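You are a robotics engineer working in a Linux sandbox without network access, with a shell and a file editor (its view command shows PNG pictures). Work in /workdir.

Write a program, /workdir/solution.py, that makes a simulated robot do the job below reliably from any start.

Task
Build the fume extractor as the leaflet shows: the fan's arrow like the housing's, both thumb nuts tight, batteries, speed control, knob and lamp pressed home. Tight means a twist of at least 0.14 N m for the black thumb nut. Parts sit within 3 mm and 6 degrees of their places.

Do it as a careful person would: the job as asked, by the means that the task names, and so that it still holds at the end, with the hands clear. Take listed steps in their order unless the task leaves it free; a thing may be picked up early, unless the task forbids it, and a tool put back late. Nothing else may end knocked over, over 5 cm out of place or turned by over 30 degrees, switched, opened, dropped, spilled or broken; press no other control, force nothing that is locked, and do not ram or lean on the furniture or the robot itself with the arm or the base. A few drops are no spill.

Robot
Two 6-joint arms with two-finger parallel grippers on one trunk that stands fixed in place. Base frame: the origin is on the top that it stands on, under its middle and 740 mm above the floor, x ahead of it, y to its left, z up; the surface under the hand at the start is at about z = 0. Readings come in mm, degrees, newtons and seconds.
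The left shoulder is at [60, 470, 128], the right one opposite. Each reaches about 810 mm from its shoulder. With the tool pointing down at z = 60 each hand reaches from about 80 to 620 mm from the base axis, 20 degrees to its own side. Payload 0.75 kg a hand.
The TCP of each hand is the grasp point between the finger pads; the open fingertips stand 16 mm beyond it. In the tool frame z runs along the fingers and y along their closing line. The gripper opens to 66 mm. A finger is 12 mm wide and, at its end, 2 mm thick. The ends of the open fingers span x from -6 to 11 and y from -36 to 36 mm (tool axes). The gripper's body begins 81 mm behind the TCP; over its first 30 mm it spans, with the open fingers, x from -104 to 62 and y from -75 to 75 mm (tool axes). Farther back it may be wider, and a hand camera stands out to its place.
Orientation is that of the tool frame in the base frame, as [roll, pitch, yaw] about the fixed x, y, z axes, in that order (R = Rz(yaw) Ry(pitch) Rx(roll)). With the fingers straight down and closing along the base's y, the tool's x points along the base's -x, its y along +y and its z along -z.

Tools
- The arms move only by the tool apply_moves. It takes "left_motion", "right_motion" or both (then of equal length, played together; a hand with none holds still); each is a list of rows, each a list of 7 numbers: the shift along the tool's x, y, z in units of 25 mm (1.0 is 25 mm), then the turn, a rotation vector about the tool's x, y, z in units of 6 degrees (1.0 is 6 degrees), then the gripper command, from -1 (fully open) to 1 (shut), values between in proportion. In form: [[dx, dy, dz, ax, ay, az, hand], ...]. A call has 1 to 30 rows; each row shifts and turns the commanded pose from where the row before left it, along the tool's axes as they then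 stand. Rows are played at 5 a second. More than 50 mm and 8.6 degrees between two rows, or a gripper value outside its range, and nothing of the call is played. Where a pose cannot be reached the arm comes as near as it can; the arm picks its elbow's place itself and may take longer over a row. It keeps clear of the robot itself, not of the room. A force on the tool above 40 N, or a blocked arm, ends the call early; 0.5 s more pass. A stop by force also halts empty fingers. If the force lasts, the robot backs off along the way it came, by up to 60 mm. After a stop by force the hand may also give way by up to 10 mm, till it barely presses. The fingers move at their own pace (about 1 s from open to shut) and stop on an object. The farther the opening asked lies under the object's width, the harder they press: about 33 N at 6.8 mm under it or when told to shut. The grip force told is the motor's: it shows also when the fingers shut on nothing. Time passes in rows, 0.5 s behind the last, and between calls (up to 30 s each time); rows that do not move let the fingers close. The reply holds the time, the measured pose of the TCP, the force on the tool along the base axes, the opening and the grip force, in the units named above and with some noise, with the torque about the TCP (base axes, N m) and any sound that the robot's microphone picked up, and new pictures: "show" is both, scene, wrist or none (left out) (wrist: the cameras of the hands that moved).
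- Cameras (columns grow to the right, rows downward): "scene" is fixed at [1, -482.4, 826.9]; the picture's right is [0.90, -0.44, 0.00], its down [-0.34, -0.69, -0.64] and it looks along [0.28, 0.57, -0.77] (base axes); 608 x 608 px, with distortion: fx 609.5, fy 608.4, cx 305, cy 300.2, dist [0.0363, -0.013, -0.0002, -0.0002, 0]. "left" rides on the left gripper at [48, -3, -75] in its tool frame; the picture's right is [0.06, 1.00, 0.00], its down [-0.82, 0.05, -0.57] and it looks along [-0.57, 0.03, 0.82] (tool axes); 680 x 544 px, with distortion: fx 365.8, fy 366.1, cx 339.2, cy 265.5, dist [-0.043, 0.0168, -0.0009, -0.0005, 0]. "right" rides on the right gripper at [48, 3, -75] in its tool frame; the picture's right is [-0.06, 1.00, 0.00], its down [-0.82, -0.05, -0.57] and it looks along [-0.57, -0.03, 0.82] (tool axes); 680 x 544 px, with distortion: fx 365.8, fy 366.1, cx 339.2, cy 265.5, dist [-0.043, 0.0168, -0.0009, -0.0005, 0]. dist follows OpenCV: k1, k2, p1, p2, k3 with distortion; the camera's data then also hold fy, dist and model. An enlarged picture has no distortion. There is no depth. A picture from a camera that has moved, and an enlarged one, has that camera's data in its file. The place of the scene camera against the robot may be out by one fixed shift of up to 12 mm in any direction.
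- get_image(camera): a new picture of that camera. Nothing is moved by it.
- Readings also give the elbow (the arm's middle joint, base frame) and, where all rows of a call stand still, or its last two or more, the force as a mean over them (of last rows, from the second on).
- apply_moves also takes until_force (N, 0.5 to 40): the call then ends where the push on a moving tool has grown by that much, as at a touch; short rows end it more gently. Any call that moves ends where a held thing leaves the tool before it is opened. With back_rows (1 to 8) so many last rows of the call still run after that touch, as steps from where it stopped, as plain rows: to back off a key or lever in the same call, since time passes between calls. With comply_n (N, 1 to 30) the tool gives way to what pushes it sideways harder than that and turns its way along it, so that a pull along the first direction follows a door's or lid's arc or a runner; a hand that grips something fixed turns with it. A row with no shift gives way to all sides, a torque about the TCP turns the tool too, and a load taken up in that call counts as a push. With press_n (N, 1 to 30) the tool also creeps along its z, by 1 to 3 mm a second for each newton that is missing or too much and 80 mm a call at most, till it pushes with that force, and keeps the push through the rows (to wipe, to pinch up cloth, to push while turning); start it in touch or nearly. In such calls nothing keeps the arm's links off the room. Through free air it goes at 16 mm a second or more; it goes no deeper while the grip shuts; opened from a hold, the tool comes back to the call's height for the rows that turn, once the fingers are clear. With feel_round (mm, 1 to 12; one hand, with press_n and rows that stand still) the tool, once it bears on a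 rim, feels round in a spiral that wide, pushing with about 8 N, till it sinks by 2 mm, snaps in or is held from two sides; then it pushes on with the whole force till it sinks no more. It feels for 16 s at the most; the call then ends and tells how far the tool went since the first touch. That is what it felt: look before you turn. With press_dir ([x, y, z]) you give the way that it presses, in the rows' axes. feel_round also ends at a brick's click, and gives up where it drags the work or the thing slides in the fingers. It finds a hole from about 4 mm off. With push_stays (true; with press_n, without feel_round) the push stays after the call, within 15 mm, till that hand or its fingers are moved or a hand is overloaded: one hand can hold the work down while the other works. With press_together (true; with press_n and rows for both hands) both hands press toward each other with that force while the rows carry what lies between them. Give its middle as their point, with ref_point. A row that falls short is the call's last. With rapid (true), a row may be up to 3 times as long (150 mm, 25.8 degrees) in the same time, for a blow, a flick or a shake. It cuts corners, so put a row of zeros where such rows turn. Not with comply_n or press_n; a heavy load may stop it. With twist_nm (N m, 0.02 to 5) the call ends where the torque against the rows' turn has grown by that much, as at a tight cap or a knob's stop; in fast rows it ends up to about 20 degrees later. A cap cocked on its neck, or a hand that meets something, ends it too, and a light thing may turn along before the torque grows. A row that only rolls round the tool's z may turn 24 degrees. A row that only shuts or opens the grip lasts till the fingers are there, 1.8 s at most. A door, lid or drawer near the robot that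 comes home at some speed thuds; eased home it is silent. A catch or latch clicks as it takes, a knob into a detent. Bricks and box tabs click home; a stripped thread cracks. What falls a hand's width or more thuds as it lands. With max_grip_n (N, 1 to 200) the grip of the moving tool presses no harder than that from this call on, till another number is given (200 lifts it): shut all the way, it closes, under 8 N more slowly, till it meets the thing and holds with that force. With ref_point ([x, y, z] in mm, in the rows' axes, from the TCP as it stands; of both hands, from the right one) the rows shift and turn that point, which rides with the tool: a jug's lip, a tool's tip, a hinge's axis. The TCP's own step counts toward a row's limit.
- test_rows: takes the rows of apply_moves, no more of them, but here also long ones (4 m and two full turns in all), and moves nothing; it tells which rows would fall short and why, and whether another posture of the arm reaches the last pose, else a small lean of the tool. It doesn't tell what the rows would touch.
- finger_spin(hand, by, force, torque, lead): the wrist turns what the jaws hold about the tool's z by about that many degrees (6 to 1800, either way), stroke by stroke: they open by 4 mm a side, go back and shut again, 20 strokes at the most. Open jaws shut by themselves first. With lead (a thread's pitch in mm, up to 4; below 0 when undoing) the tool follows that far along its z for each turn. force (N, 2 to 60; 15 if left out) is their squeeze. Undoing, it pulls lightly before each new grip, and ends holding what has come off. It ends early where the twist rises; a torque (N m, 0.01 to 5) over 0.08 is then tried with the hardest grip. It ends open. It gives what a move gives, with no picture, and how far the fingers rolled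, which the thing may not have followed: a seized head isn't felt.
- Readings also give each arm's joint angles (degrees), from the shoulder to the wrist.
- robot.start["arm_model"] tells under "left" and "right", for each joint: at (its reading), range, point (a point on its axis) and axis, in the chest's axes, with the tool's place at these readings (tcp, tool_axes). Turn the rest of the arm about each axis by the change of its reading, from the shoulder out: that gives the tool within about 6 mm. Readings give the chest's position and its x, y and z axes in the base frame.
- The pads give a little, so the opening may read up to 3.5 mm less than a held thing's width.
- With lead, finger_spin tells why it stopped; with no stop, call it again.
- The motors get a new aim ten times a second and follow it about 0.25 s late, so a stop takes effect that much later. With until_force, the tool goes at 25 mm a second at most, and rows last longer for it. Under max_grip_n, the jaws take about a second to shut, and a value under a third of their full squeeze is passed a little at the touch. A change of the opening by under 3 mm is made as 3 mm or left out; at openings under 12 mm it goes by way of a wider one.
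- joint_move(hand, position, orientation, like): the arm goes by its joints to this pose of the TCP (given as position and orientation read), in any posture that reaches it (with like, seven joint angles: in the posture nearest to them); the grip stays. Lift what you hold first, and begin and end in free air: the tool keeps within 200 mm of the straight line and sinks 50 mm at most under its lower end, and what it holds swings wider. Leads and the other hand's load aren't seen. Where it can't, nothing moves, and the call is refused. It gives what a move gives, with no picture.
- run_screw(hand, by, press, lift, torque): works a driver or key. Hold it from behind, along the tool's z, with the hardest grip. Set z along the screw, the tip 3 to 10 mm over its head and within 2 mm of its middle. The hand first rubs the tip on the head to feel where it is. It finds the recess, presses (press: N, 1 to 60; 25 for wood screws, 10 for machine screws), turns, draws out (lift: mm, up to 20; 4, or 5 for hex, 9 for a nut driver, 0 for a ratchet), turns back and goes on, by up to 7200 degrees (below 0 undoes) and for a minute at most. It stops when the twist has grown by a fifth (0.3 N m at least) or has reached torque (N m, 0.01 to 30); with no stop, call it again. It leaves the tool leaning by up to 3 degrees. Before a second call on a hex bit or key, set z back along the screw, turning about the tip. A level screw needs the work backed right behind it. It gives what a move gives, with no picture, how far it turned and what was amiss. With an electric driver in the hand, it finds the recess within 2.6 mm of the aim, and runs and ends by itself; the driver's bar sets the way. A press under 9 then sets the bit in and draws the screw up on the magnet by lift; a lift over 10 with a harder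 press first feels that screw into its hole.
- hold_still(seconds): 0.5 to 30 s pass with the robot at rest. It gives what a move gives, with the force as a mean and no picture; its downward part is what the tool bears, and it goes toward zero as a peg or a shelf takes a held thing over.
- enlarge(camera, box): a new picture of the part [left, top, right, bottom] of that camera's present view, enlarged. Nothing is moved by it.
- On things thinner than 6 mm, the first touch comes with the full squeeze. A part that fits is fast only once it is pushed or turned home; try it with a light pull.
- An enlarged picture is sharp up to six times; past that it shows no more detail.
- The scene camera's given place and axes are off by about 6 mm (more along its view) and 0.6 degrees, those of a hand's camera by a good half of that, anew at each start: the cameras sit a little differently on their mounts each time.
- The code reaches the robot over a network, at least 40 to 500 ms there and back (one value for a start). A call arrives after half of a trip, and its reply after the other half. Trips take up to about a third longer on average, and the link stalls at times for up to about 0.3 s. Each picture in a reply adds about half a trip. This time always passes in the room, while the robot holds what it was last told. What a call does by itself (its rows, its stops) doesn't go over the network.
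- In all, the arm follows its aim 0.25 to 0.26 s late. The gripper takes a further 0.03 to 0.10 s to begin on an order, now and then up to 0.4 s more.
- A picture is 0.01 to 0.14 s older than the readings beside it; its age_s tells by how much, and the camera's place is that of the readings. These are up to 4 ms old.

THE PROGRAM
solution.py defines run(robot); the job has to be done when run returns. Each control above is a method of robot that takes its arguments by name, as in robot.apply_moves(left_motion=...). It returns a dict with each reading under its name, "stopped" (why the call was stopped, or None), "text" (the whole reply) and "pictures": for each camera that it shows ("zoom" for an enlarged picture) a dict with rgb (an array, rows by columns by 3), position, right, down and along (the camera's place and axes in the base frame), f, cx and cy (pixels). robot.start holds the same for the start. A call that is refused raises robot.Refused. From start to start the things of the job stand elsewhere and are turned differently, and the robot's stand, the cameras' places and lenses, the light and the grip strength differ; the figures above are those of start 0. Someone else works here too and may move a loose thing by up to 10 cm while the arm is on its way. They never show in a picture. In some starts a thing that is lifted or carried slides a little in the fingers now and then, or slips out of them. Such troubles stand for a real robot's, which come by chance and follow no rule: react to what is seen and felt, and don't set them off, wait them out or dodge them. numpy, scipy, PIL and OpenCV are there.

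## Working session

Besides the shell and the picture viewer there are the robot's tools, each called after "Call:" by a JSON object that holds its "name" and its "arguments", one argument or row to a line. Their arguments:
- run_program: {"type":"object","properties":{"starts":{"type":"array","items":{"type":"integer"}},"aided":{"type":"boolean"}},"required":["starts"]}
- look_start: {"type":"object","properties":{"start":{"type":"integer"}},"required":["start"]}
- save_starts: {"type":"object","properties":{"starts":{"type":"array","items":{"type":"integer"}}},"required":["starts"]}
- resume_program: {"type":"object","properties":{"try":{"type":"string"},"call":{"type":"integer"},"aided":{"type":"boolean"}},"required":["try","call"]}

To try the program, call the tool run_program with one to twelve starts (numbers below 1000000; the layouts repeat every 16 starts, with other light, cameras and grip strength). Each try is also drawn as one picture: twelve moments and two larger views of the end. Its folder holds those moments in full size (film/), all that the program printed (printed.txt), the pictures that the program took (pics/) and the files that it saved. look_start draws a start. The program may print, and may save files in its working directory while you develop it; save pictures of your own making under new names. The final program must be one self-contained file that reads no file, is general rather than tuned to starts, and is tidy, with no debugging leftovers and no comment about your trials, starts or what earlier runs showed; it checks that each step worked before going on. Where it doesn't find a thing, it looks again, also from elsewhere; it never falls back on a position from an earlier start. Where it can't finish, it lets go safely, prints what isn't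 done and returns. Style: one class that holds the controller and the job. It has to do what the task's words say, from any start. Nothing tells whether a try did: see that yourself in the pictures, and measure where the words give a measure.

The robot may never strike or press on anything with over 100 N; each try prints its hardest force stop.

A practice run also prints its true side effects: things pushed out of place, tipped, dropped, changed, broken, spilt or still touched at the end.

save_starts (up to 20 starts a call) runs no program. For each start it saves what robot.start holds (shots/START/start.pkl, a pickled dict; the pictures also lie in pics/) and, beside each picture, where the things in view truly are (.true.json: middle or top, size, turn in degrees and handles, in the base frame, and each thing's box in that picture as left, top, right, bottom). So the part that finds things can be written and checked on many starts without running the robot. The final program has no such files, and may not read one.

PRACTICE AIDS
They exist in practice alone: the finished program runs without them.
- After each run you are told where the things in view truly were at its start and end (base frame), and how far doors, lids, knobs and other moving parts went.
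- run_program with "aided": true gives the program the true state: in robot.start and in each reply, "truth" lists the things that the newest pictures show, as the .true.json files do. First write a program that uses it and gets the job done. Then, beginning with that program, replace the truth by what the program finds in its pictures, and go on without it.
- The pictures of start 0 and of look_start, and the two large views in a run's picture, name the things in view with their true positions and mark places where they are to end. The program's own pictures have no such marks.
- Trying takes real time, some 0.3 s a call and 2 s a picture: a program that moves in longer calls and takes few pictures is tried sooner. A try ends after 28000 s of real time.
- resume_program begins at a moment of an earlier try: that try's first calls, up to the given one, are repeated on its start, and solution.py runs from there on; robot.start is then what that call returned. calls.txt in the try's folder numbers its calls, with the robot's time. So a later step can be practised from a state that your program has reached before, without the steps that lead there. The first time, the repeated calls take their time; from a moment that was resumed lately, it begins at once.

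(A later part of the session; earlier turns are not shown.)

```bash
cd /workdir; cat src/85_handling.py src/86_sliding.py src/87_fitting.py
```

```text
    # ------------------------------------------------------------ handling

    def widest_gap(self, maps, tool, width, gaps):
        """The widest of some gaps by which the fingers can stand off a part without meeting anything."""
        fitting = [gap for gap in gaps if clearance(maps, tool[None], *gripper_points(width + gap))[0] > 0]
        return max(fitting[0] if fitting else gaps[-1], 12.5 - width)

    def sight_part(self, arm, part, reaches):
        """Looks at a part from where the hand is. Returns its pose as the hand has to meet it."""
        view, others = self.look(arm), self.bodies(part)
        alone = judged([view], part.kind, part.pose, others, [4, 4, 1, 1.5, 1.5, 5], reaches)
        if alone.quality < 0.3:
            raise Lost(f"the {part.kind.name} is not where it was", part)
        if np.linalg.norm(difference(alone.pose, part.pose, alone.pivot)[:3]) > 4:
            part.views = []
        part.pose = nearest_twin(part.kind, alone.pose, part.pose)
        return self.tool(arm) @ inverse(view.tool) @ part.pose

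    def pick(self, move):
        """Takes a part from where it lies and lifts it clear."""
        arm, part, kind = self.use(move.arm), move.part, move.part.kind
        hold = inverse(part.pose) @ move.pick
        up = unit(Z - move.pick[2, 1] * move.pick[:3, 1])
        gap = self.widest_gap(self.maps(part), move.pick, move.width, (22, 16, 12, 9, 7))
        tips = carry(move.pick, gripper_points(move.width + gap)[0])[:, 2].min()
        clear = carry(part.pose, kind.form.corners)[:, 2].max() - tips + 4
        arm.opening = OPEN
        self.travel(arm, self.within_reach(arm, shifted(move.pick, up * (clear + 22))))
        first = self.sight_part(arm, part, (14, 7, 3))
        if np.linalg.norm(difference(first @ hold, move.pick)[:3]) > 7:
            raise Trouble(f"the {kind.name} has shifted")
        arm.opening = min(move.width + gap, OPEN)
        self.glide(arm, shifted(first @ hold, up * clear), 12.0, still=2)
        goal = self.sight_part(arm, part, (7, 3)) @ hold
        point = carry(goal, PAD)
        self.settle(arm, shifted(goal, up * clear), point + up * clear, within=min(1.2, gap / 8))
        self.glide(arm, goal, 7.0)
        if self.settle(arm, goal, point, within=0.9, tries=3) > 3.5:
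            raise Trouble(f"the fingers do not get to the {kind.name}")
        in_hand = inverse(self.tool(arm)) @ goal @ inverse(hold)
        self.set_opening(arm, 0)
        if not max(move.width - 4.5, 1.5) < arm.width < move.width + 2:
            raise Lost(f"the fingers missed the {kind.name}", part)
        squeezed = in_hand @ hold
        in_hand = nudged(in_hand, np.r_[-carry(squeezed, PAD)[1] * Y, turn_vector(swing(squeezed[:3, 1], Y))],
                         carry(squeezed, PAD))
        arm.held = Record(part=part, in_hand=in_hand, width=move.width)
        part.history.append(part.pose)
        part.pose, part.views = None, []
        self.lift(arm, 22.0, up)

    def within_reach(self, arm, tool):
        """The joints for a tool pose; if it is out of reach, for the same point with the tool leaning a little."""
        toward = unit(np.cross(Z, arm.shoulder[:3, 3] - tool[:3, 3]))
        options = self.joints_for(arm, np.array([nudged(tool, np.r_[0, 0, 0, toward * lean], carry(tool, PAD))
                                                 for lean in np.arange(0, 25, 1.5)]))
        return options[np.minimum(leeway(options), 1).argmax()]

    def lift(self, arm, height, up=Z):
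        start = self.tool(arm)
        path = np.array([self.within_reach(arm, shifted(start, up * h)) for h in np.linspace(0, height, 8)])
        self.follow(arm, paced(np.unwrap(path, axis=0, period=360), 10.0), learn=False)

    def sight_load(self, arm):
        """Measures how the held part sits in the fingers, where it may have slid."""
        held, view = arm.held, self.look(arm)
        kind, axes = held.part.kind, np.kron(np.eye(2), view.tool[:3, :3])
        hold = axes @ np.diag(np.array([3, 0.7, 3, 1, 4, 1.0]) ** -2) @ axes.T + np.diag([1.0, 1, 0, 0, 0, 0])
        pivot, expected = carry(view.tool, PAD), view.tool @ held.in_hand
        best = fit([view], kind.form, expected, hold, self.bodies(), pivot=pivot, reaches=(8, 4, 3), limit=400)
        if best.score < 0.55:
            for slide, twist in itertools.product((0, 4, 8), (0, -7, 7, -15, 15)):
                start = nudged(expected, np.r_[-slide * Z, twist * view.tool[:3, 1]], pivot)
                other = fit([view], kind.form, start, hold, self.bodies(), pivot=pivot, reaches=(12, 5, 3), limit=200)
                best = other if other.score > best.score + 0.04 else best
        if best.score > 0.35:
            held.in_hand = inverse(view.tool) @ best.pose
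        return best.score

    def push(self, arm, goal, force, rows=4, speed=6.0):
        """Moves the tool down toward a pose, with a force that builds up on the last part of the way."""
        start = self.tool(arm)
        step = difference(goal, start)
        path = paced(self.joints_for(arm, np.array([nudged(start, step * s) for s in np.linspace(0, 1, 12)])), speed)
        press = np.outer(np.r_[np.zeros(len(path)), np.linspace(0, force, rows + 1)[1:]], [0, 0, -1, 0, 0, 0])
        return self.follow(arm, np.vstack([path, np.tile(path[-1], (rows, 1))]), still=2, press=press)

    def relax(self, arm):
        """Takes all force off the tool, where it is."""
        self.follow(arm, np.tile(self.joints(arm), (2, 1)), learn=False)

    def release(self, arm):
        """Lets go of the held part and draws the fingers up clear of it."""
        kind, tool = arm.held.part.kind, self.tool(arm)
        width = np.ptp(kind.form.corners @ arm.held.in_hand[1, :3]) if kind.round else arm.held.width
        opening = width + self.widest_gap(self.maps(), tool, width, (16, 12, 9, 6, 4))
        part = self.give_up_load(arm)
        self.set_opening(arm, opening)
        tips = carry(tool, gripper_points(round(opening))[0])[:, 2].min()
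        self.lift(arm, carry(part.pose, kind.form.corners)[:, 2].max() - tips + 20)

    def bring(self, arm, goal, height):
        """Carries the held part to some height over a pose, and returns the nearest twin of that pose."""
        held = arm.held
        self.travel(arm, self.within_reach(arm, shifted(goal @ inverse(held.in_hand), Z * height)), 36.0)
        self.sight_load(arm)
        return nearest_twin(held.part.kind, goal, self.tool(arm) @ held.in_hand)

    def put_down(self, arm, goal):
        goal = self.bring(arm, goal, 22)
        tool = goal @ inverse(arm.held.in_hand)
        self.glide(arm, shifted(tool, 5 * Z), 8.0)
        self.settle(arm, shifted(tool, 5 * Z), within=1.5, tries=2)
        self.push(arm, shifted(tool, -Z), 1.5, rows=1, speed=3.0)
        self.relax(arm)
        self.release(arm)

    # ------------------------------------------------------------ moving things that can't be grasped

    def slide_plan(self, part, goal, maps):
        """How two fingertips on top of a part can slide it to a pose, if nothing is in its way."""
        kind = part.kind
        middle = carry(part.pose, kind.middle)
        step = difference(goal, part.pose, middle)
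        stages = [nudged(np.eye(4), step * share, middle) for share in np.linspace(0, 1, 16)]
        outline = carry(part.pose, kind.form.points)
        floor = max(outline[:, 2].min(), BOARD.top) + 2
        if heights_at(maps, 0, np.array([carry(stage, outline) for stage in stages[2:]])).max() > floor:
            return None
        opening = np.clip(1.6 * np.linalg.norm((outline - middle)[:, :2], axis=1).mean() - 22, 0, 50)
        touch = pose((*middle[:2], outline[:, 2].max()))
        tools = np.array([touch @ spin @ turned(180 * Y) @ pose(-TIP) for spin in spins(15)])
        plan = self.easiest(np.array(stages)[None, ::3] @ tools[:, None], opening, maps)
        return plan and Record(**vars(plan), opening=opening, goal=goal)

    def slide(self, part, plan):
        arm = self.use(plan.arm)
        arm.opening = plan.opening
        self.travel(arm, self.within_reach(arm, shifted(plan.tools[0], 18 * Z)))
        self.glide(arm, shifted(plan.tools[0], 4 * Z), 6.0)
        self.push(arm, plan.tools[0], 3.0, rows=1, speed=3.0)
        self.follow(arm, paced(self.joints_for(arm, plan.tools), 7.0, 3.0), still=2, learn=False, press_n=5.0)
        part.pose, part.views = plan.goal, []
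        self.lift(arm, 25.0)
        if not self.examine(part):
            raise Lost(f"the {part.kind.name} did not slide as meant", part)

    def tip_plan(self, y, maps):
        """How the fingertips can tip a flat fan up over the board's near edge, at some place along it."""
        edge, touch = np.array([BOARD.x0, y, BOARD.top]), np.array([-80.0, 0, 16.5 - BOARD.top])
        if heights_at(maps, 2, edge + np.array([(x, v, 0) for x in range(-80, 30, 5) for v in range(-40, 41, 5)])
                      ).max() > BOARD.top:
            return None
        angles = np.linspace(0, 95, 20)
        tips = edge + np.array([turn(Y * angle) @ touch for angle in angles])
        paths = [[pose(tip, turn(Y * (angle / 4 - 18)) @ turn(180 * X)) @ pose(-TIP - 5.5 * X)
                  for tip, angle in zip(tips, angles)]]
        plan = self.easiest(np.array(paths), 40.0, maps)
        return plan and Record(**vars(plan), edge=edge, pushes=unit(edge - tips))

    def tip_up(self, part, plan):
        arm = self.use(plan.arm)
        arm.opening = 40.0
        behind = carry(part.pose, part.kind.form.corners)[:, 0].min() - (BOARD.x0 - 80) - 7
        start = shifted(plan.tools[0], X * behind)
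        self.travel(arm, self.within_reach(arm, shifted(start, 25 * Z)))
        self.look(arm)
        self.glide(arm, start, 7.0)
        self.settle(arm, start, within=1.2, tries=3)
        self.glide(arm, plan.tools[0], 4.0, learn=False)
        rows = np.r_[0, 0, 0, np.arange(len(plan.tools))]
        forces = plan.pushes[rows] * np.minimum(3 + 2.5 * np.arange(len(rows)), 9)[:, None]
        self.follow(arm, self.joints_for(arm, plan.tools[rows]), still=2, press=np.c_[forces, 0 * forces])
        self.relax(arm)
        part.pose, part.views = nudged(nudged(part.pose, np.r_[-behind - 7, 0, 0, 0, 0, 0]),
                                       np.r_[0, 0, 0, 90 * Y], plan.edge), []
        self.lift(arm, 25.0)
        if not self.examine(part):
            raise Lost("the fan did not stand up", part)

    def stand_up(self, part):
        """A fan that lies flat is too wide for the fingers: it is slid to the board's edge and tipped up over it."""
        maps, middle = self.maps(part), carry(part.pose, part.kind.middle)
        askew = (np.arctan2(part.pose[1, 0], part.pose[0, 0]) / RAD + 45) % 90 - 45
        plan = self.tip_plan(middle[1], maps)
        if plan and abs(askew) < 9 and -62 < middle[0] - BOARD.x0 < -36:
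            return self.tip_up(part, plan)
        for y in sorted(np.arange(-330.0, 331, 10), key=lambda y: abs(y - middle[1])):
            goal = set_down(part.kind, turned(-askew * Z) @ part.pose, np.array([BOARD.x0 - 49, y]))
            plan = all(self.tip_plan(y + off, maps) for off in (-12, 12)) and self.slide_plan(part, goal, maps)
            if plan:
                return self.slide(part, plan)
        raise Trouble("the fan lies flat where it can't be stood up")


    def shove(self, part):
        """Slides a part that can't be grasped where it lies to a place nearby where it can."""
        kind, maps, middle = part.kind, self.maps(part), carry(part.pose, part.kind.middle)
        lie = levelled(kind, part.pose)
        for distance, heading in itertools.product((25, 45, 70, 100), self.random.permutation(spins(30))):
            goal = set_down(kind, lie, middle + distance * heading[:3, 0])
            outline = carry(goal, kind.form.points)
            if (heights_at(maps, 1, outline).max() < outline[:, 2].min() + 1 and goal[2, 3] < lie[2, 3] + 1
                    and self.within_grasp(kind, goal, maps)):
                plan = self.slide_plan(part, goal, maps)
                if plan:
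                    return self.slide(part, plan)
        raise Trouble(f"the {kind.name} lies where it can't be grasped")
    # ------------------------------------------------------------ fitting

    def height_over(self, arm, seat):
        return (self.tool(arm) @ arm.held.in_hand)[2, 3] - seat[2, 3]

    def line_up(self, arm, place, learn=True):
        """Brings the held part to a pose as exactly as the arm can."""
        held = arm.held
        self.glide(arm, place @ inverse(held.in_hand), 8.0, learn=learn)
        self.sight_load(arm)
        place = nearest_twin(held.part.kind, place, self.tool(arm) @ held.in_hand)
        self.settle(arm, place @ inverse(held.in_hand), place[:3, 3], within=0.55, tries=6)

    def enter(self, arm, seat, tries=9):
        """Lowers the held part into the guides of its seat; where it meets a rim, it tries again beside."""
        held, entry = arm.held, arm.held.part.kind.entry
        depth = min(7.0, entry - 2)
        for attempt in range(tries):
            above = shifted(seat, Z * (entry + 3) + spiral(attempt))
            self.line_up(arm, above, learn=attempt == 0)
            self.push(arm, shifted(above, -Z * (3 + depth)) @ inverse(held.in_hand), 2.0, rows=1, speed=3.0)
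            if self.height_over(arm, seat) < entry - 3:
                return
        raise Trouble(f"the {held.part.kind.name} does not go into its seat")

    def lower(self, arm, seat):
        """Lowers the held part along its guides, a little at a time so that a jam builds up no great force."""
        jams = 0
        while jams < 3:
            wanted = max(self.height_over(arm, seat) - 15, -1)
            self.push(arm, shifted(seat, Z * wanted) @ inverse(arm.held.in_hand), 4.0, rows=1, speed=10.0)
            if self.height_over(arm, seat) > wanted + 8:
                jams += 1
                self.line_up(arm, shifted(seat, Z * (self.height_over(arm, seat) + 4)), learn=False)
            elif wanted < 0:
                return
        raise Trouble(f"the {arm.held.part.kind.name} jams on the way into its seat")

    def press(self, arm, force, rows=10):
        """Presses straight down with a force."""
        self.regain_aim(arm)
        down = -self.tool(arm)[2, :3]
        return self.send(arm, np.tile(arm.aim, (rows, 1)), press_n=force, press_dir=down.tolist())

    def insert(self, arm, seat):
        """Puts the held part into its seat and lets go of it."""
        kind = arm.held.part.kind
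        seat = self.bring(arm, seat, kind.entry + 16)
        self.heard.clear()
        self.enter(arm, seat)
        if kind is not NUT:
            self.lower(arm, seat)
        if kind in PUSH_FITS and not self.snapped():
            self.press(arm, 14.0)
        self.relax(arm)
        self.release(arm)

    def snapped(self):
        return any("snap" in sound for sound in self.heard)

    def gauge(self, part, seat, views):
        """Measures from the side how high a part stands over its seat."""
        kind, others = part.kind, self.bodies(part)
        seat = nearest_twin(kind, seat, part.pose)
        for _ in range(4):
            heights = {0, 4, 8, round(np.clip(part.pose[2, 3] - seat[2, 3], 0, None) / 4) * 4}
            results = [judged(views, kind, shifted(seat, Z * height), others, [0.5, 0.5, 3, 1, 1, 1])
                       for height in heights if views]
            best = max(results, key=lambda result: result.quality, default=None)
            if best and best.quality > 0.25 and best.information[2, 2] > 30:
                part.pose = best.pose
                return best.pose[2, 3] - seat[2, 3]
            views = views[-1:] + [self.look_at(carry(seat, kind.form.high * Z), views, part,
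                                               distance=(150, 230), slant=(22, 48))]
        raise Lost(f"the {kind.name} is not in its seat", part)

    def press_down(self, part, force):
        """Presses on top of a part with the fingertips, which straddle the speed control's shaft."""
        top, opening = (26.0, 15.0) if part.kind is CONTROL else (part.kind.form.high[2], 0.0)
        touch = pose(part.pose[:3, 3] + top * Z)
        tools = [touch @ spin @ turned((180 + lean) * Y) @ pose(-TIP) for spin in spins(15) for lean in (0, 9, -9, 18, -18)]
        plan = self.easiest(np.array(tools)[:, None], opening, self.maps(part))
        if not plan:
            raise Trouble(f"there is no room to press the {part.kind.name}")
        arm, tool = self.use(plan.arm), plan.tools[0]
        arm.opening = opening
        self.travel(arm, self.within_reach(arm, shifted(tool, 22 * Z)))
        self.look(arm)
        self.glide(arm, shifted(tool, 4 * Z), 7.0)
        self.settle(arm, shifted(tool, 4 * Z), touch[:3, 3], within=1.0, tries=3)
        self.push(arm, shifted(tool, -Z), 5.0, rows=2, speed=3.0)
        self.press(arm, force)
        self.lift(arm, 25.0)


    def press_home(self, part, seat, height):
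        """Presses on a part till it is down in its seat, where a push fit is heard to snap in."""
        snaps = part.kind in PUSH_FITS
        for _ in range(3):
            if height < 2 and (self.snapped() or not snaps):
                return
            self.press_down(part, 30.0 if snaps else 10.0)
            height = self.gauge(part, seat, [])
        if height > (2 if self.snapped() or not snaps else 0.8):
            raise Trouble(f"the {part.kind.name} does not go home")

    def tighten(self, part, seat):
        """Turns a nut down its stud stroke by stroke, till a fresh grip finds it tight from the start."""
        above = shifted(seat, 4 * Z) @ turned(180 * Y) @ pose(-TIP[2] * Z)
        plan = self.easiest(np.array([[above @ spin] for spin in spins(30)]), 31.0, self.maps(part))
        if not plan:
            raise Trouble("there is no room to turn the thumb nut")
        arm, stopped = self.use(plan.arm), False
        tool = arm.shoulder @ forward(np.r_[self.joints_for(arm, above)[:5], -STROKE])
        arm.opening = 33.0
        self.travel(arm, self.within_reach(arm, shifted(tool, 24 * Z)))
        self.look(arm)
        self.settle(arm, shifted(tool, 18 * Z), within=1.2, tries=3)
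        self.glide(arm, tool, 6.0)
        for _ in range(14):
            self.settle(arm, tool, carry(tool, TIP), within=1.1, tries=3)
            self.set_opening(arm, 0, max_grip_n=TURNING_GRIP)
            if abs(arm.width - 20.5) > 2.5:
                raise Lost("the thumb nut is not on its stud", part)
            self.follow(arm, self.joints(arm)[None], still=0, press=[np.r_[-3 * Z, 0, 0, 0]])
            stopped = self.roll(arm, -STROKE + 40 if stopped else STROKE, 2.0 if stopped else 23.0,
                                twist_nm=TWIST)["stopped"]
            tight = stopped and arm.read[5] < -STROKE + 35
            self.relax(arm)
            self.set_opening(arm, 33.0, max_grip_n=200)
            if tight:
                break
            self.roll(arm, -STROKE)
        self.lift(arm, 30.0)
        if not tight or self.gauge(part, seat, []) > 1.5:
            raise Trouble("the thumb nut is not tight")
```

```bash
cd /workdir; cat src/90_job.py src/99_end.py dev/common.py dev/full.py dev/record.py tools/sumry.py tools/pic.py tools/looks.py tools/lib.py tools/ck.py tools/dry.py tools/ed.py
```

```text
    # ------------------------------------------------------------ the job

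    @staticmethod
    def in_guides(part, seat):
        miss = difference(nearest_twin(part.kind, part.pose, seat), seat)
        return np.linalg.norm(miss[:2]) < 4 and -4 < miss[2] < part.kind.entry - 2 and np.linalg.norm(miss[3:]) < 10

    def carry_out(self, move):
        """Picks a part up and seats it or sets it down; returns a view of the result."""
        self.pick(move)
        (self.insert if move.seating else self.put_down)(move.arm, move.goal)
        return self.look(move.arm)

    def advance(self, step, whim):
        """Does the next thing that a step of the leaflet needs; tells whether the step is done."""
        kind, seat = STEPS[step][0], pose(STEPS[step][1])
        parts = [part for part in self.parts if part.kind is kind and not part.fitted]
        if all(part.pose is None for part in parts):
            self.recover(parts[0], seat)
        parts, views = [part for part in parts if part.pose is not None], []
        if kind is FAN and abs(parts[0].pose[2, 1]) > 0.8:
            self.stand_up(parts[0])
            return False
        if kind is FAN and not parts[0].history:
            self.read_arrow(parts[0])
        part = next((part for part in parts if self.in_guides(part, seat)), None)
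        if part is None:
            move = min(filter(None, (self.plan(part, step, whim) for part in parts)), key=lambda m: m.cost, default=None)
            if move is None:
                self.shove(parts[0])
                return False
            part, views = move.part, [self.carry_out(move)]
            if not move.seating:
                self.confirm(part, views)
                return False
        height = self.gauge(part, seat, views)
        if kind is NUT:
            self.tighten(part, seat)
        else:
            self.press_home(part, seat, height)
        part.fitted = True
        return True

    def confirm(self, part, views):
        """Measures where a part has come to rest that was set down."""
        result = locate(views, part.kind, levelled(part.kind, part.pose), self.bodies(part), (10, 6, 3))
        if result.quality > 0.38:
            part.pose, part.views = nearest_twin(part.kind, result.pose, part.pose, part.kind.lookalikes), views
        elif not self.examine(part):
            raise Lost(f"the {part.kind.name} did not stay where it was put", part)

    def make_way(self, step, whim):
        """Moves a part aside that the parts fitted before it would put out of reach."""
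        part = self.parts[step]
        if part.pose is None:
            self.recover(part, pose(STEPS[step][1]))
        if not self.within_grasp(part.kind, part.pose, self.maps(part, STEPS[:step])):
            move = self.plan(part, step, whim, aside=True)
            if move:
                self.confirm(part, [self.carry_out(move)])
        return True

    def back_off(self):
        """Puts back what is held, and opens and lifts a hand that is down among the things."""
        for arm in self.arms:
            if arm.held:
                self.relax(arm)
                self.lift(arm, 25.0)
                self.put_down(arm, arm.held.part.history[-1])
            elif self.headroom(arm, self.joints(arm)[None])[0] < 25:
                self.relax(arm)
                self.set_opening(arm, max(arm.opening, arm.width + 8), max_grip_n=200)
                self.lift(arm, 40.0)

    def persist(self, action, step, failures=8):
        """Repeats an action till it reports success; after a failure it backs off, finds what was lost and
        varies its choices."""
        failed, lost, trouble = 0, None, None
        for _ in range(30):
            try:
                if trouble:
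                    self.back_off()
                if lost:
                    self.recover(lost, pose(STEPS[step][1]))
                lost = trouble = None
                if action(step, 6.0 * failed):
                    return
            except (Trouble, self.robot.Refused) as error:
                failed, trouble, lost = failed + 1, error, getattr(error, "part", lost)
                print(f"{STEPS[step][0].name}: {error}")
                if failed == failures:
                    break
        raise Trouble(f"the {STEPS[step][0].name} could not be fitted")

    def withdraw(self):
        """Lets go and takes both hands well clear."""
        self.back_off()
        for arm in self.arms:
            arm.opening = OPEN
            self.travel(arm, PARK)

    def build(self):
        done = 0
        try:
            self.survey()
            self.inventory()
            for step in range(len(STEPS)):
                if STEPS[step][0] in (NUT, *PUSH_FITS):
                    with contextlib.suppress(Trouble):
                        self.persist(self.make_way, step, 3)
            for step in range(len(STEPS)):
                self.persist(self.advance, step)
                done += 1
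            print("The fume extractor is built.")
        except (Trouble, self.robot.Refused) as error:
            print(f"Stopped: {error}. Not done:", ", ".join(kind.name for kind, _ in STEPS[done:]))
        for _ in range(3):
            with contextlib.suppress(Trouble, self.robot.Refused):
                return self.withdraw()


def run(robot):
    Builder(robot).build()


import pickle, time, io, os, sys, traceback
np.set_printoptions(precision=2, suppress=True, linewidth=200)
KINDS = {k.name: k for k, _ in STEPS}
NOTES = None
def note(*a):
    print(f'[{ROBOT.n} {ROBOT.clock:.0f}s]', *a, file=NOTES, flush=True)
class Logged:
    def __init__(s, robot): s.r = robot; s.start = robot.start; s.Refused = robot.Refused; s.log = []; s.n = 0; s.clock = robot.start.get('clock', 0)
    def __getattr__(s, name):
        def call(**k):
            r = getattr(s.r, name)(**k); s.n += 1; s.clock = r.get('clock', s.clock); s.last = r
            s.log.append((name, k, {a: b for a, b in r.items() if a != 'pictures'}))
            if r.get('stopped'): note('   STOP', name, r['stopped'])
            extra = [l for l in r.get('text', '').split('\n') if not l.startswith(('clock', 'left_', 'right_', 'chest', 'left joints', 'right joints', 'stops so far'))]
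            if any(extra): note('   TEXT', ' / '.join(extra)[:400])
            return r
        return call
def slim(v): return Record(**{**vars(v), 'smooth': None, 'slopes': None, 'masks': None, 'ground': None, 'novel': None})
class P(pickle.Pickler):
    def persistent_id(s, o):
        if isinstance(o, Record):
            for n, k in KINDS.items():
                if o is k: return ('k', n)
                if o is k.form: return ('f', n)
        if isinstance(o, np.ndarray) and o.ndim == 3 and o.size > 500000:
            return ('i', cv2.imencode('.png', o)[1].tobytes()) if o.dtype == np.uint8 else ('n', 0)
        if isinstance(o, np.ndarray) and o.ndim == 2 and o.size > 200000: return ('n', 0)
class U(pickle.Unpickler):
    def persistent_load(s, p):
        return None if p[0] == 'n' else cv2.imdecode(np.frombuffer(p[1], np.uint8), 1) if p[0] == 'i' else KINDS[p[1]] if p[0] == 'k' else KINDS[p[1]].form
    def find_class(s, m, n): return globals()[n] if 'run_path' in m else super().find_class(m, n)
def thaw(path):
    n, state = U(open(path, 'rb')).load()
    for v in state['views'] + [v for p in state['parts'] for v in p.views] + state.get('recent', []): v.smooth = cv2.GaussianBlur(v.rgb.astype(np.float32), (0, 0), .7)
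    return n, state
def checkpoint(b, tag='', full=False):
    state = {k: v for k, v in vars(b).items() if k != 'robot' and not callable(v)}
    state['cached_maps'] = (None, None)
    if not full: state['views'] = b.views[-1:]
    state.pop('last_view', 0)
    P(open(f'ck{ROBOT.n}.pkl', 'wb')).dump((ROBOT.n, state)); note('CHECKPOINT', tag)
def begin(robot, resume=None):
    global ROBOT, NOTES
    ROBOT = Logged(robot); NOTES = open('notes.txt', 'w')
    if resume:
        b = Builder.__new__(Builder); ROBOT.n, state = thaw(resume); vars(b).update(state); b.robot = ROBOT
    else: b = Builder(ROBOT)
    os.makedirs('looks', exist_ok=True)
    def wrap(name, after):
        f = getattr(b, name)
        def g(*a, **k):
            before = {arm.side: (b.tool(arm), arm.held and arm.held.in_hand) for arm in b.arms}
            r = f(*a, **k); after(before, r, *a[:after.__code__.co_argcount - 2]); return r
        setattr(b, name, g)
    def keep(view, bodies):
        im = view.rgb.copy()
        for form, where, c in bodies:
            for u, v in trace(view, form, where, [(f, w) for f, w, _ in bodies if f is not form], 2500).pixels.round().astype(int): im[v, u] = c
        cv2.imwrite(f'looks/{ROBOT.n}.jpg', im[..., ::-1], [1, 92])
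    def everything(): return [(f, w, (255, 0, 255) if f is SITE else (0, 255, 255)) for f, w in b.bodies() if f is not TABLE]
    def looked(before, view, arm):
        b.last_view = view; note('look', arm.side[0], f'{view.score:.2f}', difference(view.tool, before[arm.side][0]))
    def loaded(before, r, arm):
        h = arm.held; note('  load', f'{r:.2f}', 'change', difference(h.in_hand, before[arm.side][1], PAD), 'total', difference(h.in_hand, vars(h).setdefault('first', before[arm.side][1]), PAD), 'w', arm.width)
        keep(b.last_view, everything() + [(h.part.kind.form, b.last_view.tool @ h.in_hand, (0, 255, 0))])
    def sighted(before, r, arm, part, *a):
        note('  part', part.kind.name, carry(part.pose, part.kind.middle), 'axis', part.pose[:3, 2]); keep(b.last_view, everything())
    wrap('look', looked); wrap('sight_load', loaded); wrap('sight_part', sighted)
    wrap('settle', lambda before, r, arm, goal, point=None: note('  settle from', difference(before[arm.side][0], goal, point), 'to', difference(b.tool(arm), goal, point)))
    wrap('push', lambda before, r, arm, goal, force, *a: note('  push', force, 'miss', difference(b.tool(arm), goal, carry(goal, arm.held.in_hand[:3, 3] if arm.held else PAD)), 'F', arm.force))
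    wrap('follow', lambda before, r, arm, path, **k: note('  followed', len(path), difference(b.tool(arm), arm.shoulder @ forward(path[-1])), arm.force) if sys._getframe(2).f_code.co_name in ('slide', 'tip_up') else 0)
    wrap('set_opening', lambda before, r, arm, o, *a: note('  opening', round(o, 1), arm.width, 'moved', difference(b.tool(arm), before[arm.side][0])))
    def spy(name, before=None, after=None):
        f = getattr(b, name)
        def g(*a, **k):
            if before: before(*a)
            try: r = f(*a, **k)
            except Exception as e:
                if not getattr(e, 'told', 0): note('TROUBLE in', name, repr(e), [s.name for s in traceback.extract_tb(e.__traceback__) if s.name != 'g'][-4:]); e.told = 1
                raise
            if after: after(r, *a)
            return r
        setattr(b, name, g)
    def where(p): return None if p.pose is None else (carry(p.pose, p.kind.middle).round(1), p.pose[:3, 2])
    def inventoried(r):
        for p in b.parts: note('  have', p.kind.name, where(p))
        checkpoint(b, 'inventory', True)
    def gauged(r, part, seat, views):
        v = b.last_view; q = judged([v], part.kind, part.pose, b.bodies(part), [.1] * 6, (3,))
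        note('GAUGE', part.kind.name, f'{r:.1f} q{q.quality:.2f}', difference(nearest_twin(part.kind, part.pose, seat), seat)); b.keep(v)
    def found(r, part, *a):
        note('FOUND', part.kind.name, where(part))
        for v in part.views[:1]: b.keep(v)
        checkpoint(b, 'found')
    def searched(r, views, part):
        if getattr(b, 'searching', 0): b.recent = views; checkpoint(b, f'search {part.kind.name} {r}'); b.recent = []
    spy('inventory', after=inventoried); spy('pick', tell); spy('gauge', after=gauged); spy('back_off', lambda: note('BACK OFF'))
    spy('advance', after=lambda r, step, whim: checkpoint(b, f'DONE {step} {STEPS[step][0].name}' if r else f'in {step}')); spy('make_way'); spy('withdraw')
    spy('recover', lambda p, s: (note('RECOVER', p.kind.name, where(p)), setattr(b, 'searching', 1)), found); spy('find_in', after=searched)
    spy('find_at', after=lambda r, views, part, w: r and note('  at hint', part.kind.name, f'{judged(part.views, part.kind, part.pose, b.bodies(part), [.1] * 6, (3,)).quality:.2f}'))
    spy('confirm', after=lambda r, p, v: (note('  lies', where(p)), b.keep(v[0]))); spy('examine', after=lambda r, p, *a: (note('EXAMINE', p.kind.name, r, where(p)), b.keep(b.last_view)))
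    spy('press_down', lambda p, f: note('PRESS DOWN', p.kind.name, f)); spy('stand_up', lambda p: note('STAND UP', where(p))); spy('shove', lambda p: note('SHOVE', where(p)))
    spy('roll', after=lambda r, arm, angle, *a: note('  roll to', angle, 'got', arm.read[5].round(1), 'at', carry(b.tool(arm), TIP[2] * Z), 'T', r[arm.side + '_torque'], 'F', arm.force, 'w', arm.width, r[arm.side + '_gripper_force']))
    b.keep = lambda v: keep(v, everything())
    return b
def end(): pickle.dump(ROBOT.log, open('log.pkl', 'wb'))
def tell(m): note('PLAN', m.part.kind.name, m.arm.side, 'w', m.width, 'tilt', round(angle_between(m.pick[:3, 2], -Z)), '->', round(angle_between((m.goal @ inverse(m.part.pose) @ m.pick)[:3, 2], -Z)), 'seat' if m.seating else m.goal[:3, 3], 'cost', round(m.cost))
def which_start(robot):
    def key(s): return np.r_[s['left_position'], s['right_position'], s['pictures']['scene']['position']]
    return int(np.argmin([np.abs(key(pickle.load(open(f'/workdir/shots/{i}/start.pkl', 'rb'))) - key(robot.start)).sum() for i in range(16)]))

def run(robot):
    b = begin(robot); note('start', os.getcwd())
    persist = b.persist
    def go_on(action, step, *a):
        try: persist(action, step, *(a or (4,)))
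        except Trouble as e:
            note('FAILED', step, e); print('FAILED', step, e)
            with contextlib.suppress(Trouble): b.back_off()
    b.persist = go_on
    if os.getcwd().endswith('start3'):
        f = b.tighten
        def over(part, seat):
            f(part, seat)
            if seat[0, 3] > 0: return
            arm = [a for a in b.arms if not b.parked(a)][0]
            above = shifted(seat, 4 * Z) @ turned(180 * Y) @ pose(-TIP[2] * Z); tool = arm.shoulder @ forward(np.r_[b.joints_for(arm, above)[:5], -STROKE])
            arm.opening = 33.0; b.travel(arm, b.within_reach(arm, shifted(tool, 24 * Z))); b.look(arm); b.settle(arm, shifted(tool, 18 * Z)); b.glide(arm, tool, 6.0); b.settle(arm, tool)
            note('OVERTORQUE'); a = -STROKE
            for g in (8, 14, 22, 200):
                b.set_opening(arm, 0, max_grip_n=g)
                for d in (2, 2, 2, 15, 30): a += d; b.roll(arm, a, 3.0)
                b.relax(arm); b.set_opening(arm, 33.0)
            b.lift(arm, 30)
        b.tighten = over
    try: b.build()
    except Exception: note('CRASH', traceback.format_exc()); raise
    finally: note('END'); end()
LOOKS = []
def record_look(b, arm, view, n):
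    f, stack, names = sys._getframe(1), [], None
    while f:
        if f.f_code.co_name not in ('g', 'looked', 'look', '<lambda>', 'go_on', 'persist', 'build', 'run', '<module>'):
            stack.append(f.f_code.co_name)
            if names is None and 'part' in f.f_locals and f.f_locals['part'] is not None: names = [i for i, p in enumerate(b.parts) if p is f.f_locals['part']]
        f = f.f_back
    LOOKS.append(dict(n=n, side=arm.side, at=view.at, tool=view.tool, opening=arm.held.width if arm.held else arm.width, stack=stack, part=names and names[0], score=view.score,
                      held=arm.held and ([p is arm.held.part for p in b.parts].index(True), arm.held.in_hand), poses=[p.pose for p in b.parts], fitted=[p.fitted for p in b.parts]))
import sys,glob,re,os
for d in sorted(glob.glob(f'/workdir/runs/{sys.argv[1]}_start*'),key=lambda s:int(s.split('start')[-1])):
    if sys.argv[2:] and d.split('start')[-1] not in sys.argv[2:]: continue
    if not os.path.exists(d+'/notes.txt'): continue
    L=open(d+'/notes.txt').read().splitlines(); out=[]; G=[]
    for l in L:
        m=re.match(r'\[(\d+) (\d+)s\] (.*)',l)
        if not m: continue
        n,t,x=m.groups()
        if x.startswith('GAUGE'): w=re.search(r'GAUGE (\w+)[a-z ]* (\S+) q(\S+)',x); G.append(f'{w[1][:3]}{w[2]}/{w[3][1:]}')
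        elif x.startswith('PRESS DOWN'): G.append('P')
        elif 'heard' in x: G.append('!'+x.split('heard:')[1].strip().replace('snap',''))
        elif x.startswith(('TROUBLE','FAILED','CRASH','FOUND','SHOVE','RECOVER')) or 'STOP' in x and 'twist' not in x and 'torque' not in x and 'left the tool' not in x: out.append(f'   [{n}] '+re.sub(r'array|\s+(?=\s)','',x)[:170])
    print(d.split('/')[-1],L[-1][:30],'done',sum('DONE' in l for l in L),'picks',sum('PLAN' in l for l in L),' '.join(G)); [print(o) for o in out]
"""pic.py RUN cols scale n n n : raw pictures of the looks at or before the call numbers"""
import sys,glob,os,re
sys.path.insert(0,'/workdir/tools')
from mont import mont
def files(run):
    d='/workdir/runs/'+run
    pics=sorted([f for f in glob.glob(d+'/pics/*.png') if not os.path.basename(f).startswith('000')],key=lambda f:int(os.path.basename(f).split('_')[0]))
    ns=[int(m[1]) for l in open(d+'/notes.txt') for m in [re.match(r'\[(\d+) \d+s\] look',l)] if m]
    return dict(zip(ns,pics))
if __name__=='__main__':
    run=sys.argv[1];out=[]
    for a in sys.argv[4:]:
        if 'start' in a: run=a;continue
        F=files(run); n=max(k for k in F if k<=int(a.strip('o')))
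        out.append(f'/workdir/runs/{run}/looks/{n}.jpg' if 'o' in a else F[n])
    mont(out,int(sys.argv[2]),scale=float(sys.argv[3]))
exec(open('/workdir/tools/lib.py').read())
from pic import files
class Looks:
    def __init__(s,run): s.run=run; s.L={l['n']:l for l in pickle.load(open(f'/workdir/runs/{run}/looks.pkl','rb'))}; s.F=files(run)
    def view(s,n):
        l=s.L[n];f=s.F[n]; v=make_view(dict(json.load(open(f[:-4]+'.json')),rgb=cv2.imread(f)[...,::-1].copy()))
        v.at,v.tool,v.n=l['at'],l['tool'],n; v.blockers=[(finger_shape(l['opening']),v.tool)]; return v
    def bodies(s,n,without=None): return FIXED+[(k.form,p) for i,((k,_),p) in enumerate(zip(STEPS,s.L[n]['poses'])) if p is not None and i!=without]
def overlay(v,bodies,box=None,scale=1):
    im=cv2.resize(v.rgb,None,fx=scale,fy=scale,interpolation=cv2.INTER_CUBIC)
    for form,where,c in bodies:
        for u,w in ((trace(v,form,where,[(f,w) for f,w,_ in bodies if f is not form],2500).pixels+.5)*scale-.5).round().astype(int): im[w,u]=c
    return im
def crop(v,form,where,size=240,pad=1.5,others=()):
    px=project(v,carry(where,form.corners)); c=(px.min(0)+px.max(0))/2; h=np.ptp(px,axis=0).max()/2*pad; k=size/2/h
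    M=np.array([[k,0,size/2-k*c[0]],[0,k,size/2-k*c[1]]]); im=cv2.warpAffine(v.rgb,M,(size,size),flags=cv2.INTER_CUBIC)
    for u,w in (trace(v,form,where,others,2500).pixels@M[:,:2].T+M[:,2]).round().astype(int).clip(0,size-1): im[w,u]=(255,0,255)
    return im
import sys,pickle,time,glob,os,json;sys.path.insert(0,'/workdir/tools')
from build import source
from mont import mont
exec(source('98'))
np.set_printoptions(precision=2,suppress=True,linewidth=220)
def fat(v):
    v.smooth=cv2.GaussianBlur(v.rgb.astype(np.float32),(0,0),.7);v.ground=None;return v
def aims(log,side):
    """replays commanded joints from a call log"""
    base=pose((60,470 if side=='left' else -470,128));C=None;out=[]
    for n,k,r in log:
        if n=='joint_move' and k['hand']==side: C=pose(k['position'],Rotation.from_euler('xyz',k['orientation'],degrees=True).as_matrix())
        elif n=='apply_moves' and side+'_motion' in k:
            for row in k[side+'_motion']: C=C@pose(np.array(row[:3])*25,turn(np.array(row[3:6])*6))
        else: continue
        out.append(Record(t=r['clock'],aim=backward(inverse(base)@C),read=backward(inverse(base)@Builder.measured(side,r)),r=r,k=k,n=n))
    return out
def plot(series,out='/workdir/pics/m.png',W=1500,H=190):
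    """series: list of (title,[(x,y,colour)...])"""
    im=np.full((H*len(series),W,3),255,np.uint8)
    for i,(title,curves) in enumerate(series):
        xs=np.concatenate([c[0] for c in curves]);ys=np.concatenate([c[1] for c in curves])
        f=lambda x,y:np.c_[50+(x-xs.min())/(np.ptp(xs)+1e-9)*(W-60),i*H+H-8-(y-ys.min())/(np.ptp(ys)+1e-9)*(H-16)].astype(np.int32)
        st=10**np.floor(np.log10(np.ptp(ys)/2+1e-9));st*=1 if np.ptp(ys)/st<9 else 2 if np.ptp(ys)/st<14 else 5
        for y in np.arange(np.ceil(ys.min()/st)*st,ys.max(),st):
            p=f(np.array([xs.min(),xs.max()]),np.array([y,y]));cv2.line(im,p[0],p[1],(215,215,215));cv2.putText(im,f'{y:.1f}',(2,p[0,1]+4),0,.4,(0,0,0))
        for x,y,c in curves:
            p=f(np.array(x),np.array(y));cv2.polylines(im,[p],False,c,1,cv2.LINE_AA)
            for q in p: cv2.circle(im,q,2,c,-1)
        cv2.putText(im,title,(60,i*H+16),0,.5,(0,0,0))
    cv2.imwrite(out,im)
exec(open('/workdir/tools/lib.py').read())
exec(open('/workdir/dev/common.py').read())
def load(path):
    b=Builder.__new__(Builder); n,state=thaw(path); vars(b).update(state); return b
exec(open('/workdir/tools/plantest.py').read().split("if __name__=='__main__':\n  for s")[0])
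class Dry(Builder):
    def regain_aim(s,arm): pass
    def joints(s,arm): return arm.q
    def follow(s,arm,path,still=1,learn=True,press=None,**o):
        jump=np.abs(np.diff(np.vstack([arm.q,path]),axis=0)).max()
        if jump>20: print(' JUMP',round(jump),end='')
        if leeway(path).min()<-3: print(' LEE',leeway(path).min().round(),sys._getframe(1).f_code.co_name,end='')
        arm.q=path[-1];arm.width=arm.held.width if arm.held else arm.opening;s.rows+=len(path)+still+2.5;return dict(stopped=None)
    def set_opening(s,arm,o,**k): arm.opening=o;arm.width=o if o else s.w
    def look(s,arm): pass
    def sight_part(s,arm,part,r): return part.pose
    def sight_load(s,arm): return 1
    def examine(s,part,count=2): return True
def dry(s):
    b=builder(s);b.__class__=Dry;b.rows=0;b.heard=[]
    b.furniture+=[box(-560, 400, y + 118 * np.sign(y), 720 * np.sign(y), 0, 900, "white") for y in (arm.shoulder[1, 3] for arm in b.arms)]
    for arm in b.arms: arm.q=PARK.copy();arm.held=None;arm.width=arm.opening=66.
    return b
tl=lambda t:round(angle_between(t[:3,2],-Z))
if __name__=='__main__':
  for s in map(int,sys.argv[1:]):
    b=dry(s);print('==',s,end=' ');t0=time.time()
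    b.robot=Record(Refused=KeyError);b.survey=b.inventory=lambda:0;b.gauge=lambda *a:0;b.snapped=lambda:True;b.confirm=b.read_arrow=lambda *a:0
    def pick(m,f=b.pick):
        b.w=m.width;print(f' {m.part.kind.name.split()[0][:4]}:{m.arm.side[0]}{m.width:.0f} {tl(m.pick)}>{tl(m.goal@inverse(m.part.pose)@m.pick)}',end='|'*int(m.seating));f(m)
    def tighten(p,seat,f=b.tighten):
        b.w=21;f(p,seat)
    def roll(arm,a,*r,**k): arm.read=np.full(6,-160.);return dict(stopped='x')
    def shove(p,f=b.shove): print(' SHOVE',end='');f(p)
    def home(p,seat,h):
        if p.kind in PUSH_FITS: b.press_down(p,30)
    b.pick=pick;b.tighten=tighten;b.roll=roll;b.shove=shove;b.press=lambda *a:0;b.press_home=home
    b.build()
    print(round(time.time()-t0),'s',round(b.rows/5),'sim')
import re
def sub(f,a,b,n=1):
    f='/workdir/'+f;s=open(f).read(); assert a in s,(f,a); open(f,'w').write(s.replace(a,b,n))
def method(f,name,text):
    """replaces a whole method or function"""
    f='/workdir/'+f;s=open(f).read()
    m=re.search(r'^( *)(@staticmethod\n *)?def '+name+r'\(',s,re.M);assert m,(f,name)
    ind=m.group(1);rest=s[m.end():]
    e=re.search(r'\n\n+(?= {0,%d}\S)'%len(ind),rest)
    end=m.end()+(e.start() if e else len(rest.rstrip()))
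    tail=s[end:]
    open(f,'w').write(s[:m.start()]+text.strip('\n')+tail if text.strip() else s[:m.start()]+tail.lstrip('\n'))
```

```bash
cd /workdir; ls runs runs/015_start3 | head -60 | tr '\n' ' '; cat /tmp/q.py; python3 tools/sumry.py 015 3 14 | cut -c1-400; free -m
```

```text
runs: 011_start1 011_start10 011_start11 011_start12 011_start14 011_start15 011_start2 011_start4 011_start5 011_start6 011_start8 011_start9 012_start0 012_start2 012_start3 012_start7 013_start3 013_start5 013_start6 013_start7 013_start9 014_start12 014_start3 014_start5 014_start6 014_start7 014_start9 015_start0 015_start1 015_start10 015_start11 015_start13 015_start14 015_start15 015_start2 015_start3 015_start4 015_start6 015_start8  runs/015_start3: calls.txt ck1020.pkl ck1040.pkl ck1081.pkl ck1131.pkl ck1142.pkl ck1188.pkl ck121.pkl ck1318.pkl ck150.pkl ck199.pkl ck205.pkl ck233.pkl ck259.pkl ck281.pkl ck37.pkl ck391.pkl ck458.pkl exec(open('/workdir/tools/looks.py').read())
import collections
R=collections.defaultdict(list);ims=[]
for run in sys.argv[1:]:
    if not os.path.exists(f'/workdir/runs/{run}/looks.pkl'): continue
    K=Looks(run);ns=sorted(K.L)
    for n,m in zip(ns,ns[1:]):
        l=K.L[n]; st=l['stack']
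        what='sight' if 'sight_part' in st else 'gauge' if 'gauge' in st or 'carry_out' in st[:2] else None
        if not what: continue
        i=l['part']
        if 'carry_out' in st[:2]: i=K.L[ns[ns.index(n)-1]]['held']; i=i and i[0]
        if i is None or i==[] : continue
        kind=STEPS[i][0]; w=K.L[m]['poses'][i]; w=l['poses'][i] if w is None else w
        if w is None: continue
        v=K.view(n); o=K.bodies(n,i); r=judged([v],kind,w,o,[2,2,1,1,1,2],(6,3)); c,sh=agreement(v,kind.form,r.pose,o)
        R[kind.name,what].append((r.score,c,sh,run[9:],n))
        if r.quality<.42: ims.append(crop(v,kind.form,r.pose,200,1.4,o)); cv2.putText(ims[-1],f'{run[9:]}:{n} s{r.score:.2f} c{c:.2f}',(2,12),0,.45,(0,255,0),1)
for k,v in sorted(R.items()):
    a=np.array([x[:3] for x in v]); print(k,len(v),'score',np.percentile(a[:,0],[0,20,50]),'colour',np.percentile(a[:,1],[0,20,50]),'share',a[:,2].min().round(2))
mont(ims[:48],8); print(len(ims))
015_start3 [1323 2367s] END done 12 picks 23 fan-0.3/.44 fle-0.5/.67 ple-1.3/.79 car-0.7/.80 gri2.0/.25 P gri-0.6/.41 gri-0.9/.42 lid0.4/.70 thu4.3/.35 thu0.1/.27 thu-0.2/.42 thu6.3/.37 bat8.1/.63 P ! / stopped in row 9 (left hand): the force on the tool passed its limit at 40 N (the readings are from after the stop); the commanded pose is now the measured one bat0.1/.74 bat7.7/.53 P ! bat-0.4/.81
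   [195] TROUBLE in gauge Lost('the grille is not in its seat') ['gauge']
   [195] RECOVER grille (([ 0.4, 54.8, 63. ]), ([0.01, 0.02, 1. ]))
   [199] FOUND grille (([-0.6, 55.1, 61. ]), ([-0.01, -0.01, 1. ]))
   [384] TROUBLE in advance Lost('the thumb nut is not on its stud') ['advance', 'over', 'tighten']
   [387] RECOVER thumb nut (([ 44.7, -0.1, 124.3]), ([-0. , 0.01, 1. ]))
   [391] FOUND thumb nut (([ 44.9, 0.3, 120. ]), ([0., 0., 1.]))
   [451] TROUBLE in advance Lost('the thumb nut is not on its stud') ['advance', 'over', 'tighten']
   [454] RECOVER thumb nut (([ 45.1, 0.8, 120.1]), ([-0., 0., 1.]))
   [458] FOUND thumb nut (([ 44.5, -0.4, 119.9]), ([0., 0., 1.]))
   [518] TROUBLE in gauge Lost('the thumb nut is not in its seat') ['gauge']
   [521] RECOVER thumb nut (([ 44.1, -1. , 119.8]), ([-0.01, -0.01, 1. ]))
   [523] TROUBLE in examine Trouble("a place can't be looked at") ['examine', 'look_at']
   [523] FAILED 7 the thumb nut could not be fitted
   [631] TROUBLE in advance Lost('the thumb nut is not on its stud') ['advance', 'over', 'tighten']
   [634] RECOVER thumb nut (([-44.2, 0.2, 126.3]), ([0., 0., 1.]))
   [636] FOUND thumb nut (([-104.6, 73.5, 18.5]), ([1. , 0.03, 0. ]))
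   [636] SHOVE (([-104.6, 73.5, 18.5]), ([1. , 0.03, 0. ]))
   [636] TROUBLE in shove Trouble("the thumb nut lies where it can't be grasped") ['shove']
   [636] SHOVE (([-104.6, 73.5, 18.5]), ([1. , 0.03, 0. ]))
   [636] TROUBLE in shove Trouble("the thumb nut lies where it can't be grasped") ['shove']
   [636] SHOVE (([-104.6, 73.5, 18.5]), ([1. , 0.03, 0. ]))
   [636] TROUBLE in shove Trouble("the thumb nut lies where it can't be grasped") ['shove']
   [636] FAILED 8 the thumb nut could not be fitted
   [767] TROUBLE in advance Trouble('the battery does not go into its seat') ['advance', 'carry_out', 'insert', 'enter']
   [873] TROUBLE in advance Trouble('the battery does not go into its seat') ['advance', 'carry_out', 'insert', 'enter']
   [970] TROUBLE in advance Trouble('the battery jams on the way into its seat') ['advance', 'carry_out', 'insert', 'lower']
   [1014]  STOP apply_moves stopped in row 9 (left hand): the force on the tool passed its limit at 40 N (the readings are from after the stop); the commanded pose is now the measu
   [1135] TROUBLE in pick Lost('the lamp is not where it was') ['pick', 'sight_part']
   [1138] RECOVER lamp (([-107.6, -239.7, 16.2]), ([0.09, 0.99, 0.07]))
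   [1142] FOUND lamp (([ -46.3, -170.5, 16.2]), ([1. , 0. , 0.07]))
   [1278] TROUBLE in advance Trouble('the knob does not go into its seat') ['advance', 'carry_out', 'insert', 'enter']
015_start14 [969 2168s] END done 10 picks 27 fan0.3/.49 fle-1.0/.84 ple-1.3/.84 car-0.8/.82 gri0.6/.36 gri-0.7/.44 lid0.4/.76 thu4.5/.37 thu1.0/.42 bat3.4/.73 P ! bat-0.3/.73 bat5.0/.79 P ! bat-0.3/.84 lam2.5/.69 P ! lam1.0/.68
   [69] RECOVER thumb nut None
   [72] FOUND thumb nut (([-229.6, -31.5, 11.9]), ([ 0.65, -0.27, 0.71]))
   [72] RECOVER fan None
   [128] FOUND fan (([-155. , 304.4, 40. ]), ([-0., -0., 1.]))
   [329] TROUBLE in pick Lost('the thumb nut is not where it was') ['pick', 'sight_part']
   [332] RECOVER thumb nut (([-228.5, -34.4, 11.7]), ([ 0.65, -0.27, 0.71]))
   [337] FOUND thumb nut (([-236.5, -32.3, 6.1]), ([ 0., -0., 1.]))
   [515] TROUBLE in advance Trouble('the thumb nut is not tight') ['advance', 'tighten']
   [545] TROUBLE in gauge Lost('the thumb nut is not in its seat') ['gauge']
   [545] RECOVER thumb nut (([ 44.7, 0.3, 121. ]), ([-0., 0., 1.]))
   [547] TROUBLE in examine Trouble("a place can't be looked at") ['examine', 'look_at']
   [547] FAILED 7 the thumb nut could not be fitted
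   [569] TROUBLE in examine Trouble('there is no free way for the arm') ['examine', 'look_at', 'travel', 'route']
   [572] SHOVE (([-210.8, -2.6, 3. ]), ([-0. , 0.01, 1. ]))
   [572] TROUBLE in shove Trouble('there is no free way for the arm') ['slide', 'use', 'travel', 'route']
   [575] SHOVE (([-210.8, -2.6, 3. ]), ([-0. , 0.01, 1. ]))
   [575] TROUBLE in shove Trouble('there is no free way for the arm') ['shove', 'slide', 'travel', 'route']
   [578] SHOVE (([-210.8, -2.6, 3. ]), ([-0. , 0.01, 1. ]))
   [578] TROUBLE in shove Trouble('there is no free way for the arm') ['shove', 'slide', 'travel', 'route']
   [578] FAILED 8 the thumb nut could not be fitted
   [581] TROUBLE in pick Trouble('there is no free way for the arm') ['pick', 'travel', 'route']
   [584] TROUBLE in pick Trouble('there is no free way for the arm') ['pick', 'travel', 'route']
   [613] TROUBLE in pick Lost('the battery is not where it was') ['pick', 'sight_part']
   [613] RECOVER battery (([-236.4, 157.1, 37.1]), ([-0.04, 0. , 1. ]))
   [617] FOUND battery (([-224.4, 161. , 35. ]), ([-0., -0., 1.]))
   [669] TROUBLE in pick Lost('the battery is not where it was') ['pick', 'sight_part']
   [672] RECOVER battery (([124.4, -83.8, 22.5]), ([-0.98, -0.18, -0.04]))
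   [676] FOUND battery (([117.6, -81.7, 18. ]), ([-0.99, -0.15, -0. ]))
   [776] TROUBLE in pick Lost('the speed control is not where it was') ['pick', 'sight_part']
   [779] RECOVER speed control (([-246.4, -141.7, 11. ]), ([ 1. , -0. , 0.02]))
   [783] FOUND speed control (([-246.8, -134.5, 13. ]), ([1. , 0.01, 0. ]))
   [785] TROUBLE in pick Lost('the speed control is not where it was') ['pick', 'sight_part']
   [785] RECOVER speed control (([-246.8, -134.5, 13. ]), ([1. , 0.01, 0. ]))
   [789] FOUND speed control (([-242.2, -135.1, 13. ]), ([ 1. , -0.01, 0. ]))
   [791] TROUBLE in pick Lost('the speed control is not where it was') ['pick', 'sight_part']
   [791] RECOVER speed control (([-242.2, -135.1, 13. ]), ([ 1. , -0.01, 0. ]))
   [795] FOUND speed control (([-246.1, -137.6, 13. ]), ([1. , 0.02, 0. ]))
   [799] TROUBLE in pick Lost('the speed control is not where it was') ['pick', 'sight_part']
   [799] FAILED 11 the speed control could not be fitted
   [875] TROUBLE in advance Trouble('the lamp does not go into its seat') ['advance', 'carry_out', 'insert', 'enter']
   [959] TROUBLE in gauge Lost('the knob is not in its seat') ['gauge']
   [962] RECOVER knob (([-77.7, -18.5, 33.6]), ([-0.01, -0.01, 1. ]))
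   [967] FOUND knob (([-75.9, -20.3, 25.8]), ([-0.03, 0.02, 1. ]))
   [967] SHOVE (([-75.9, -20.3, 25.8]), ([-0.03, 0.02, 1. ]))
   [967] TROUBLE in shove Trouble("the knob lies where it can't be grasped") ['shove']
   [967] SHOVE (([-75.9, -20.3, 25.8]), ([-0.03, 0.02, 1. ]))
   [967] TROUBLE in shove Trouble("the knob lies where it can't be grasped") ['shove']
   [967] SHOVE (([-75.9, -20.3, 25.8]), ([-0.03, 0.02, 1. ]))
   [967] TROUBLE in shove Trouble("the knob lies where it can't be grasped") ['shove']
   [967] FAILED 13 the knob could not be fitted
               total        used        free      shared  buff/cache   available
Mem:            3984         373        3502          13         336        3611
Swap:              0           0           0
```

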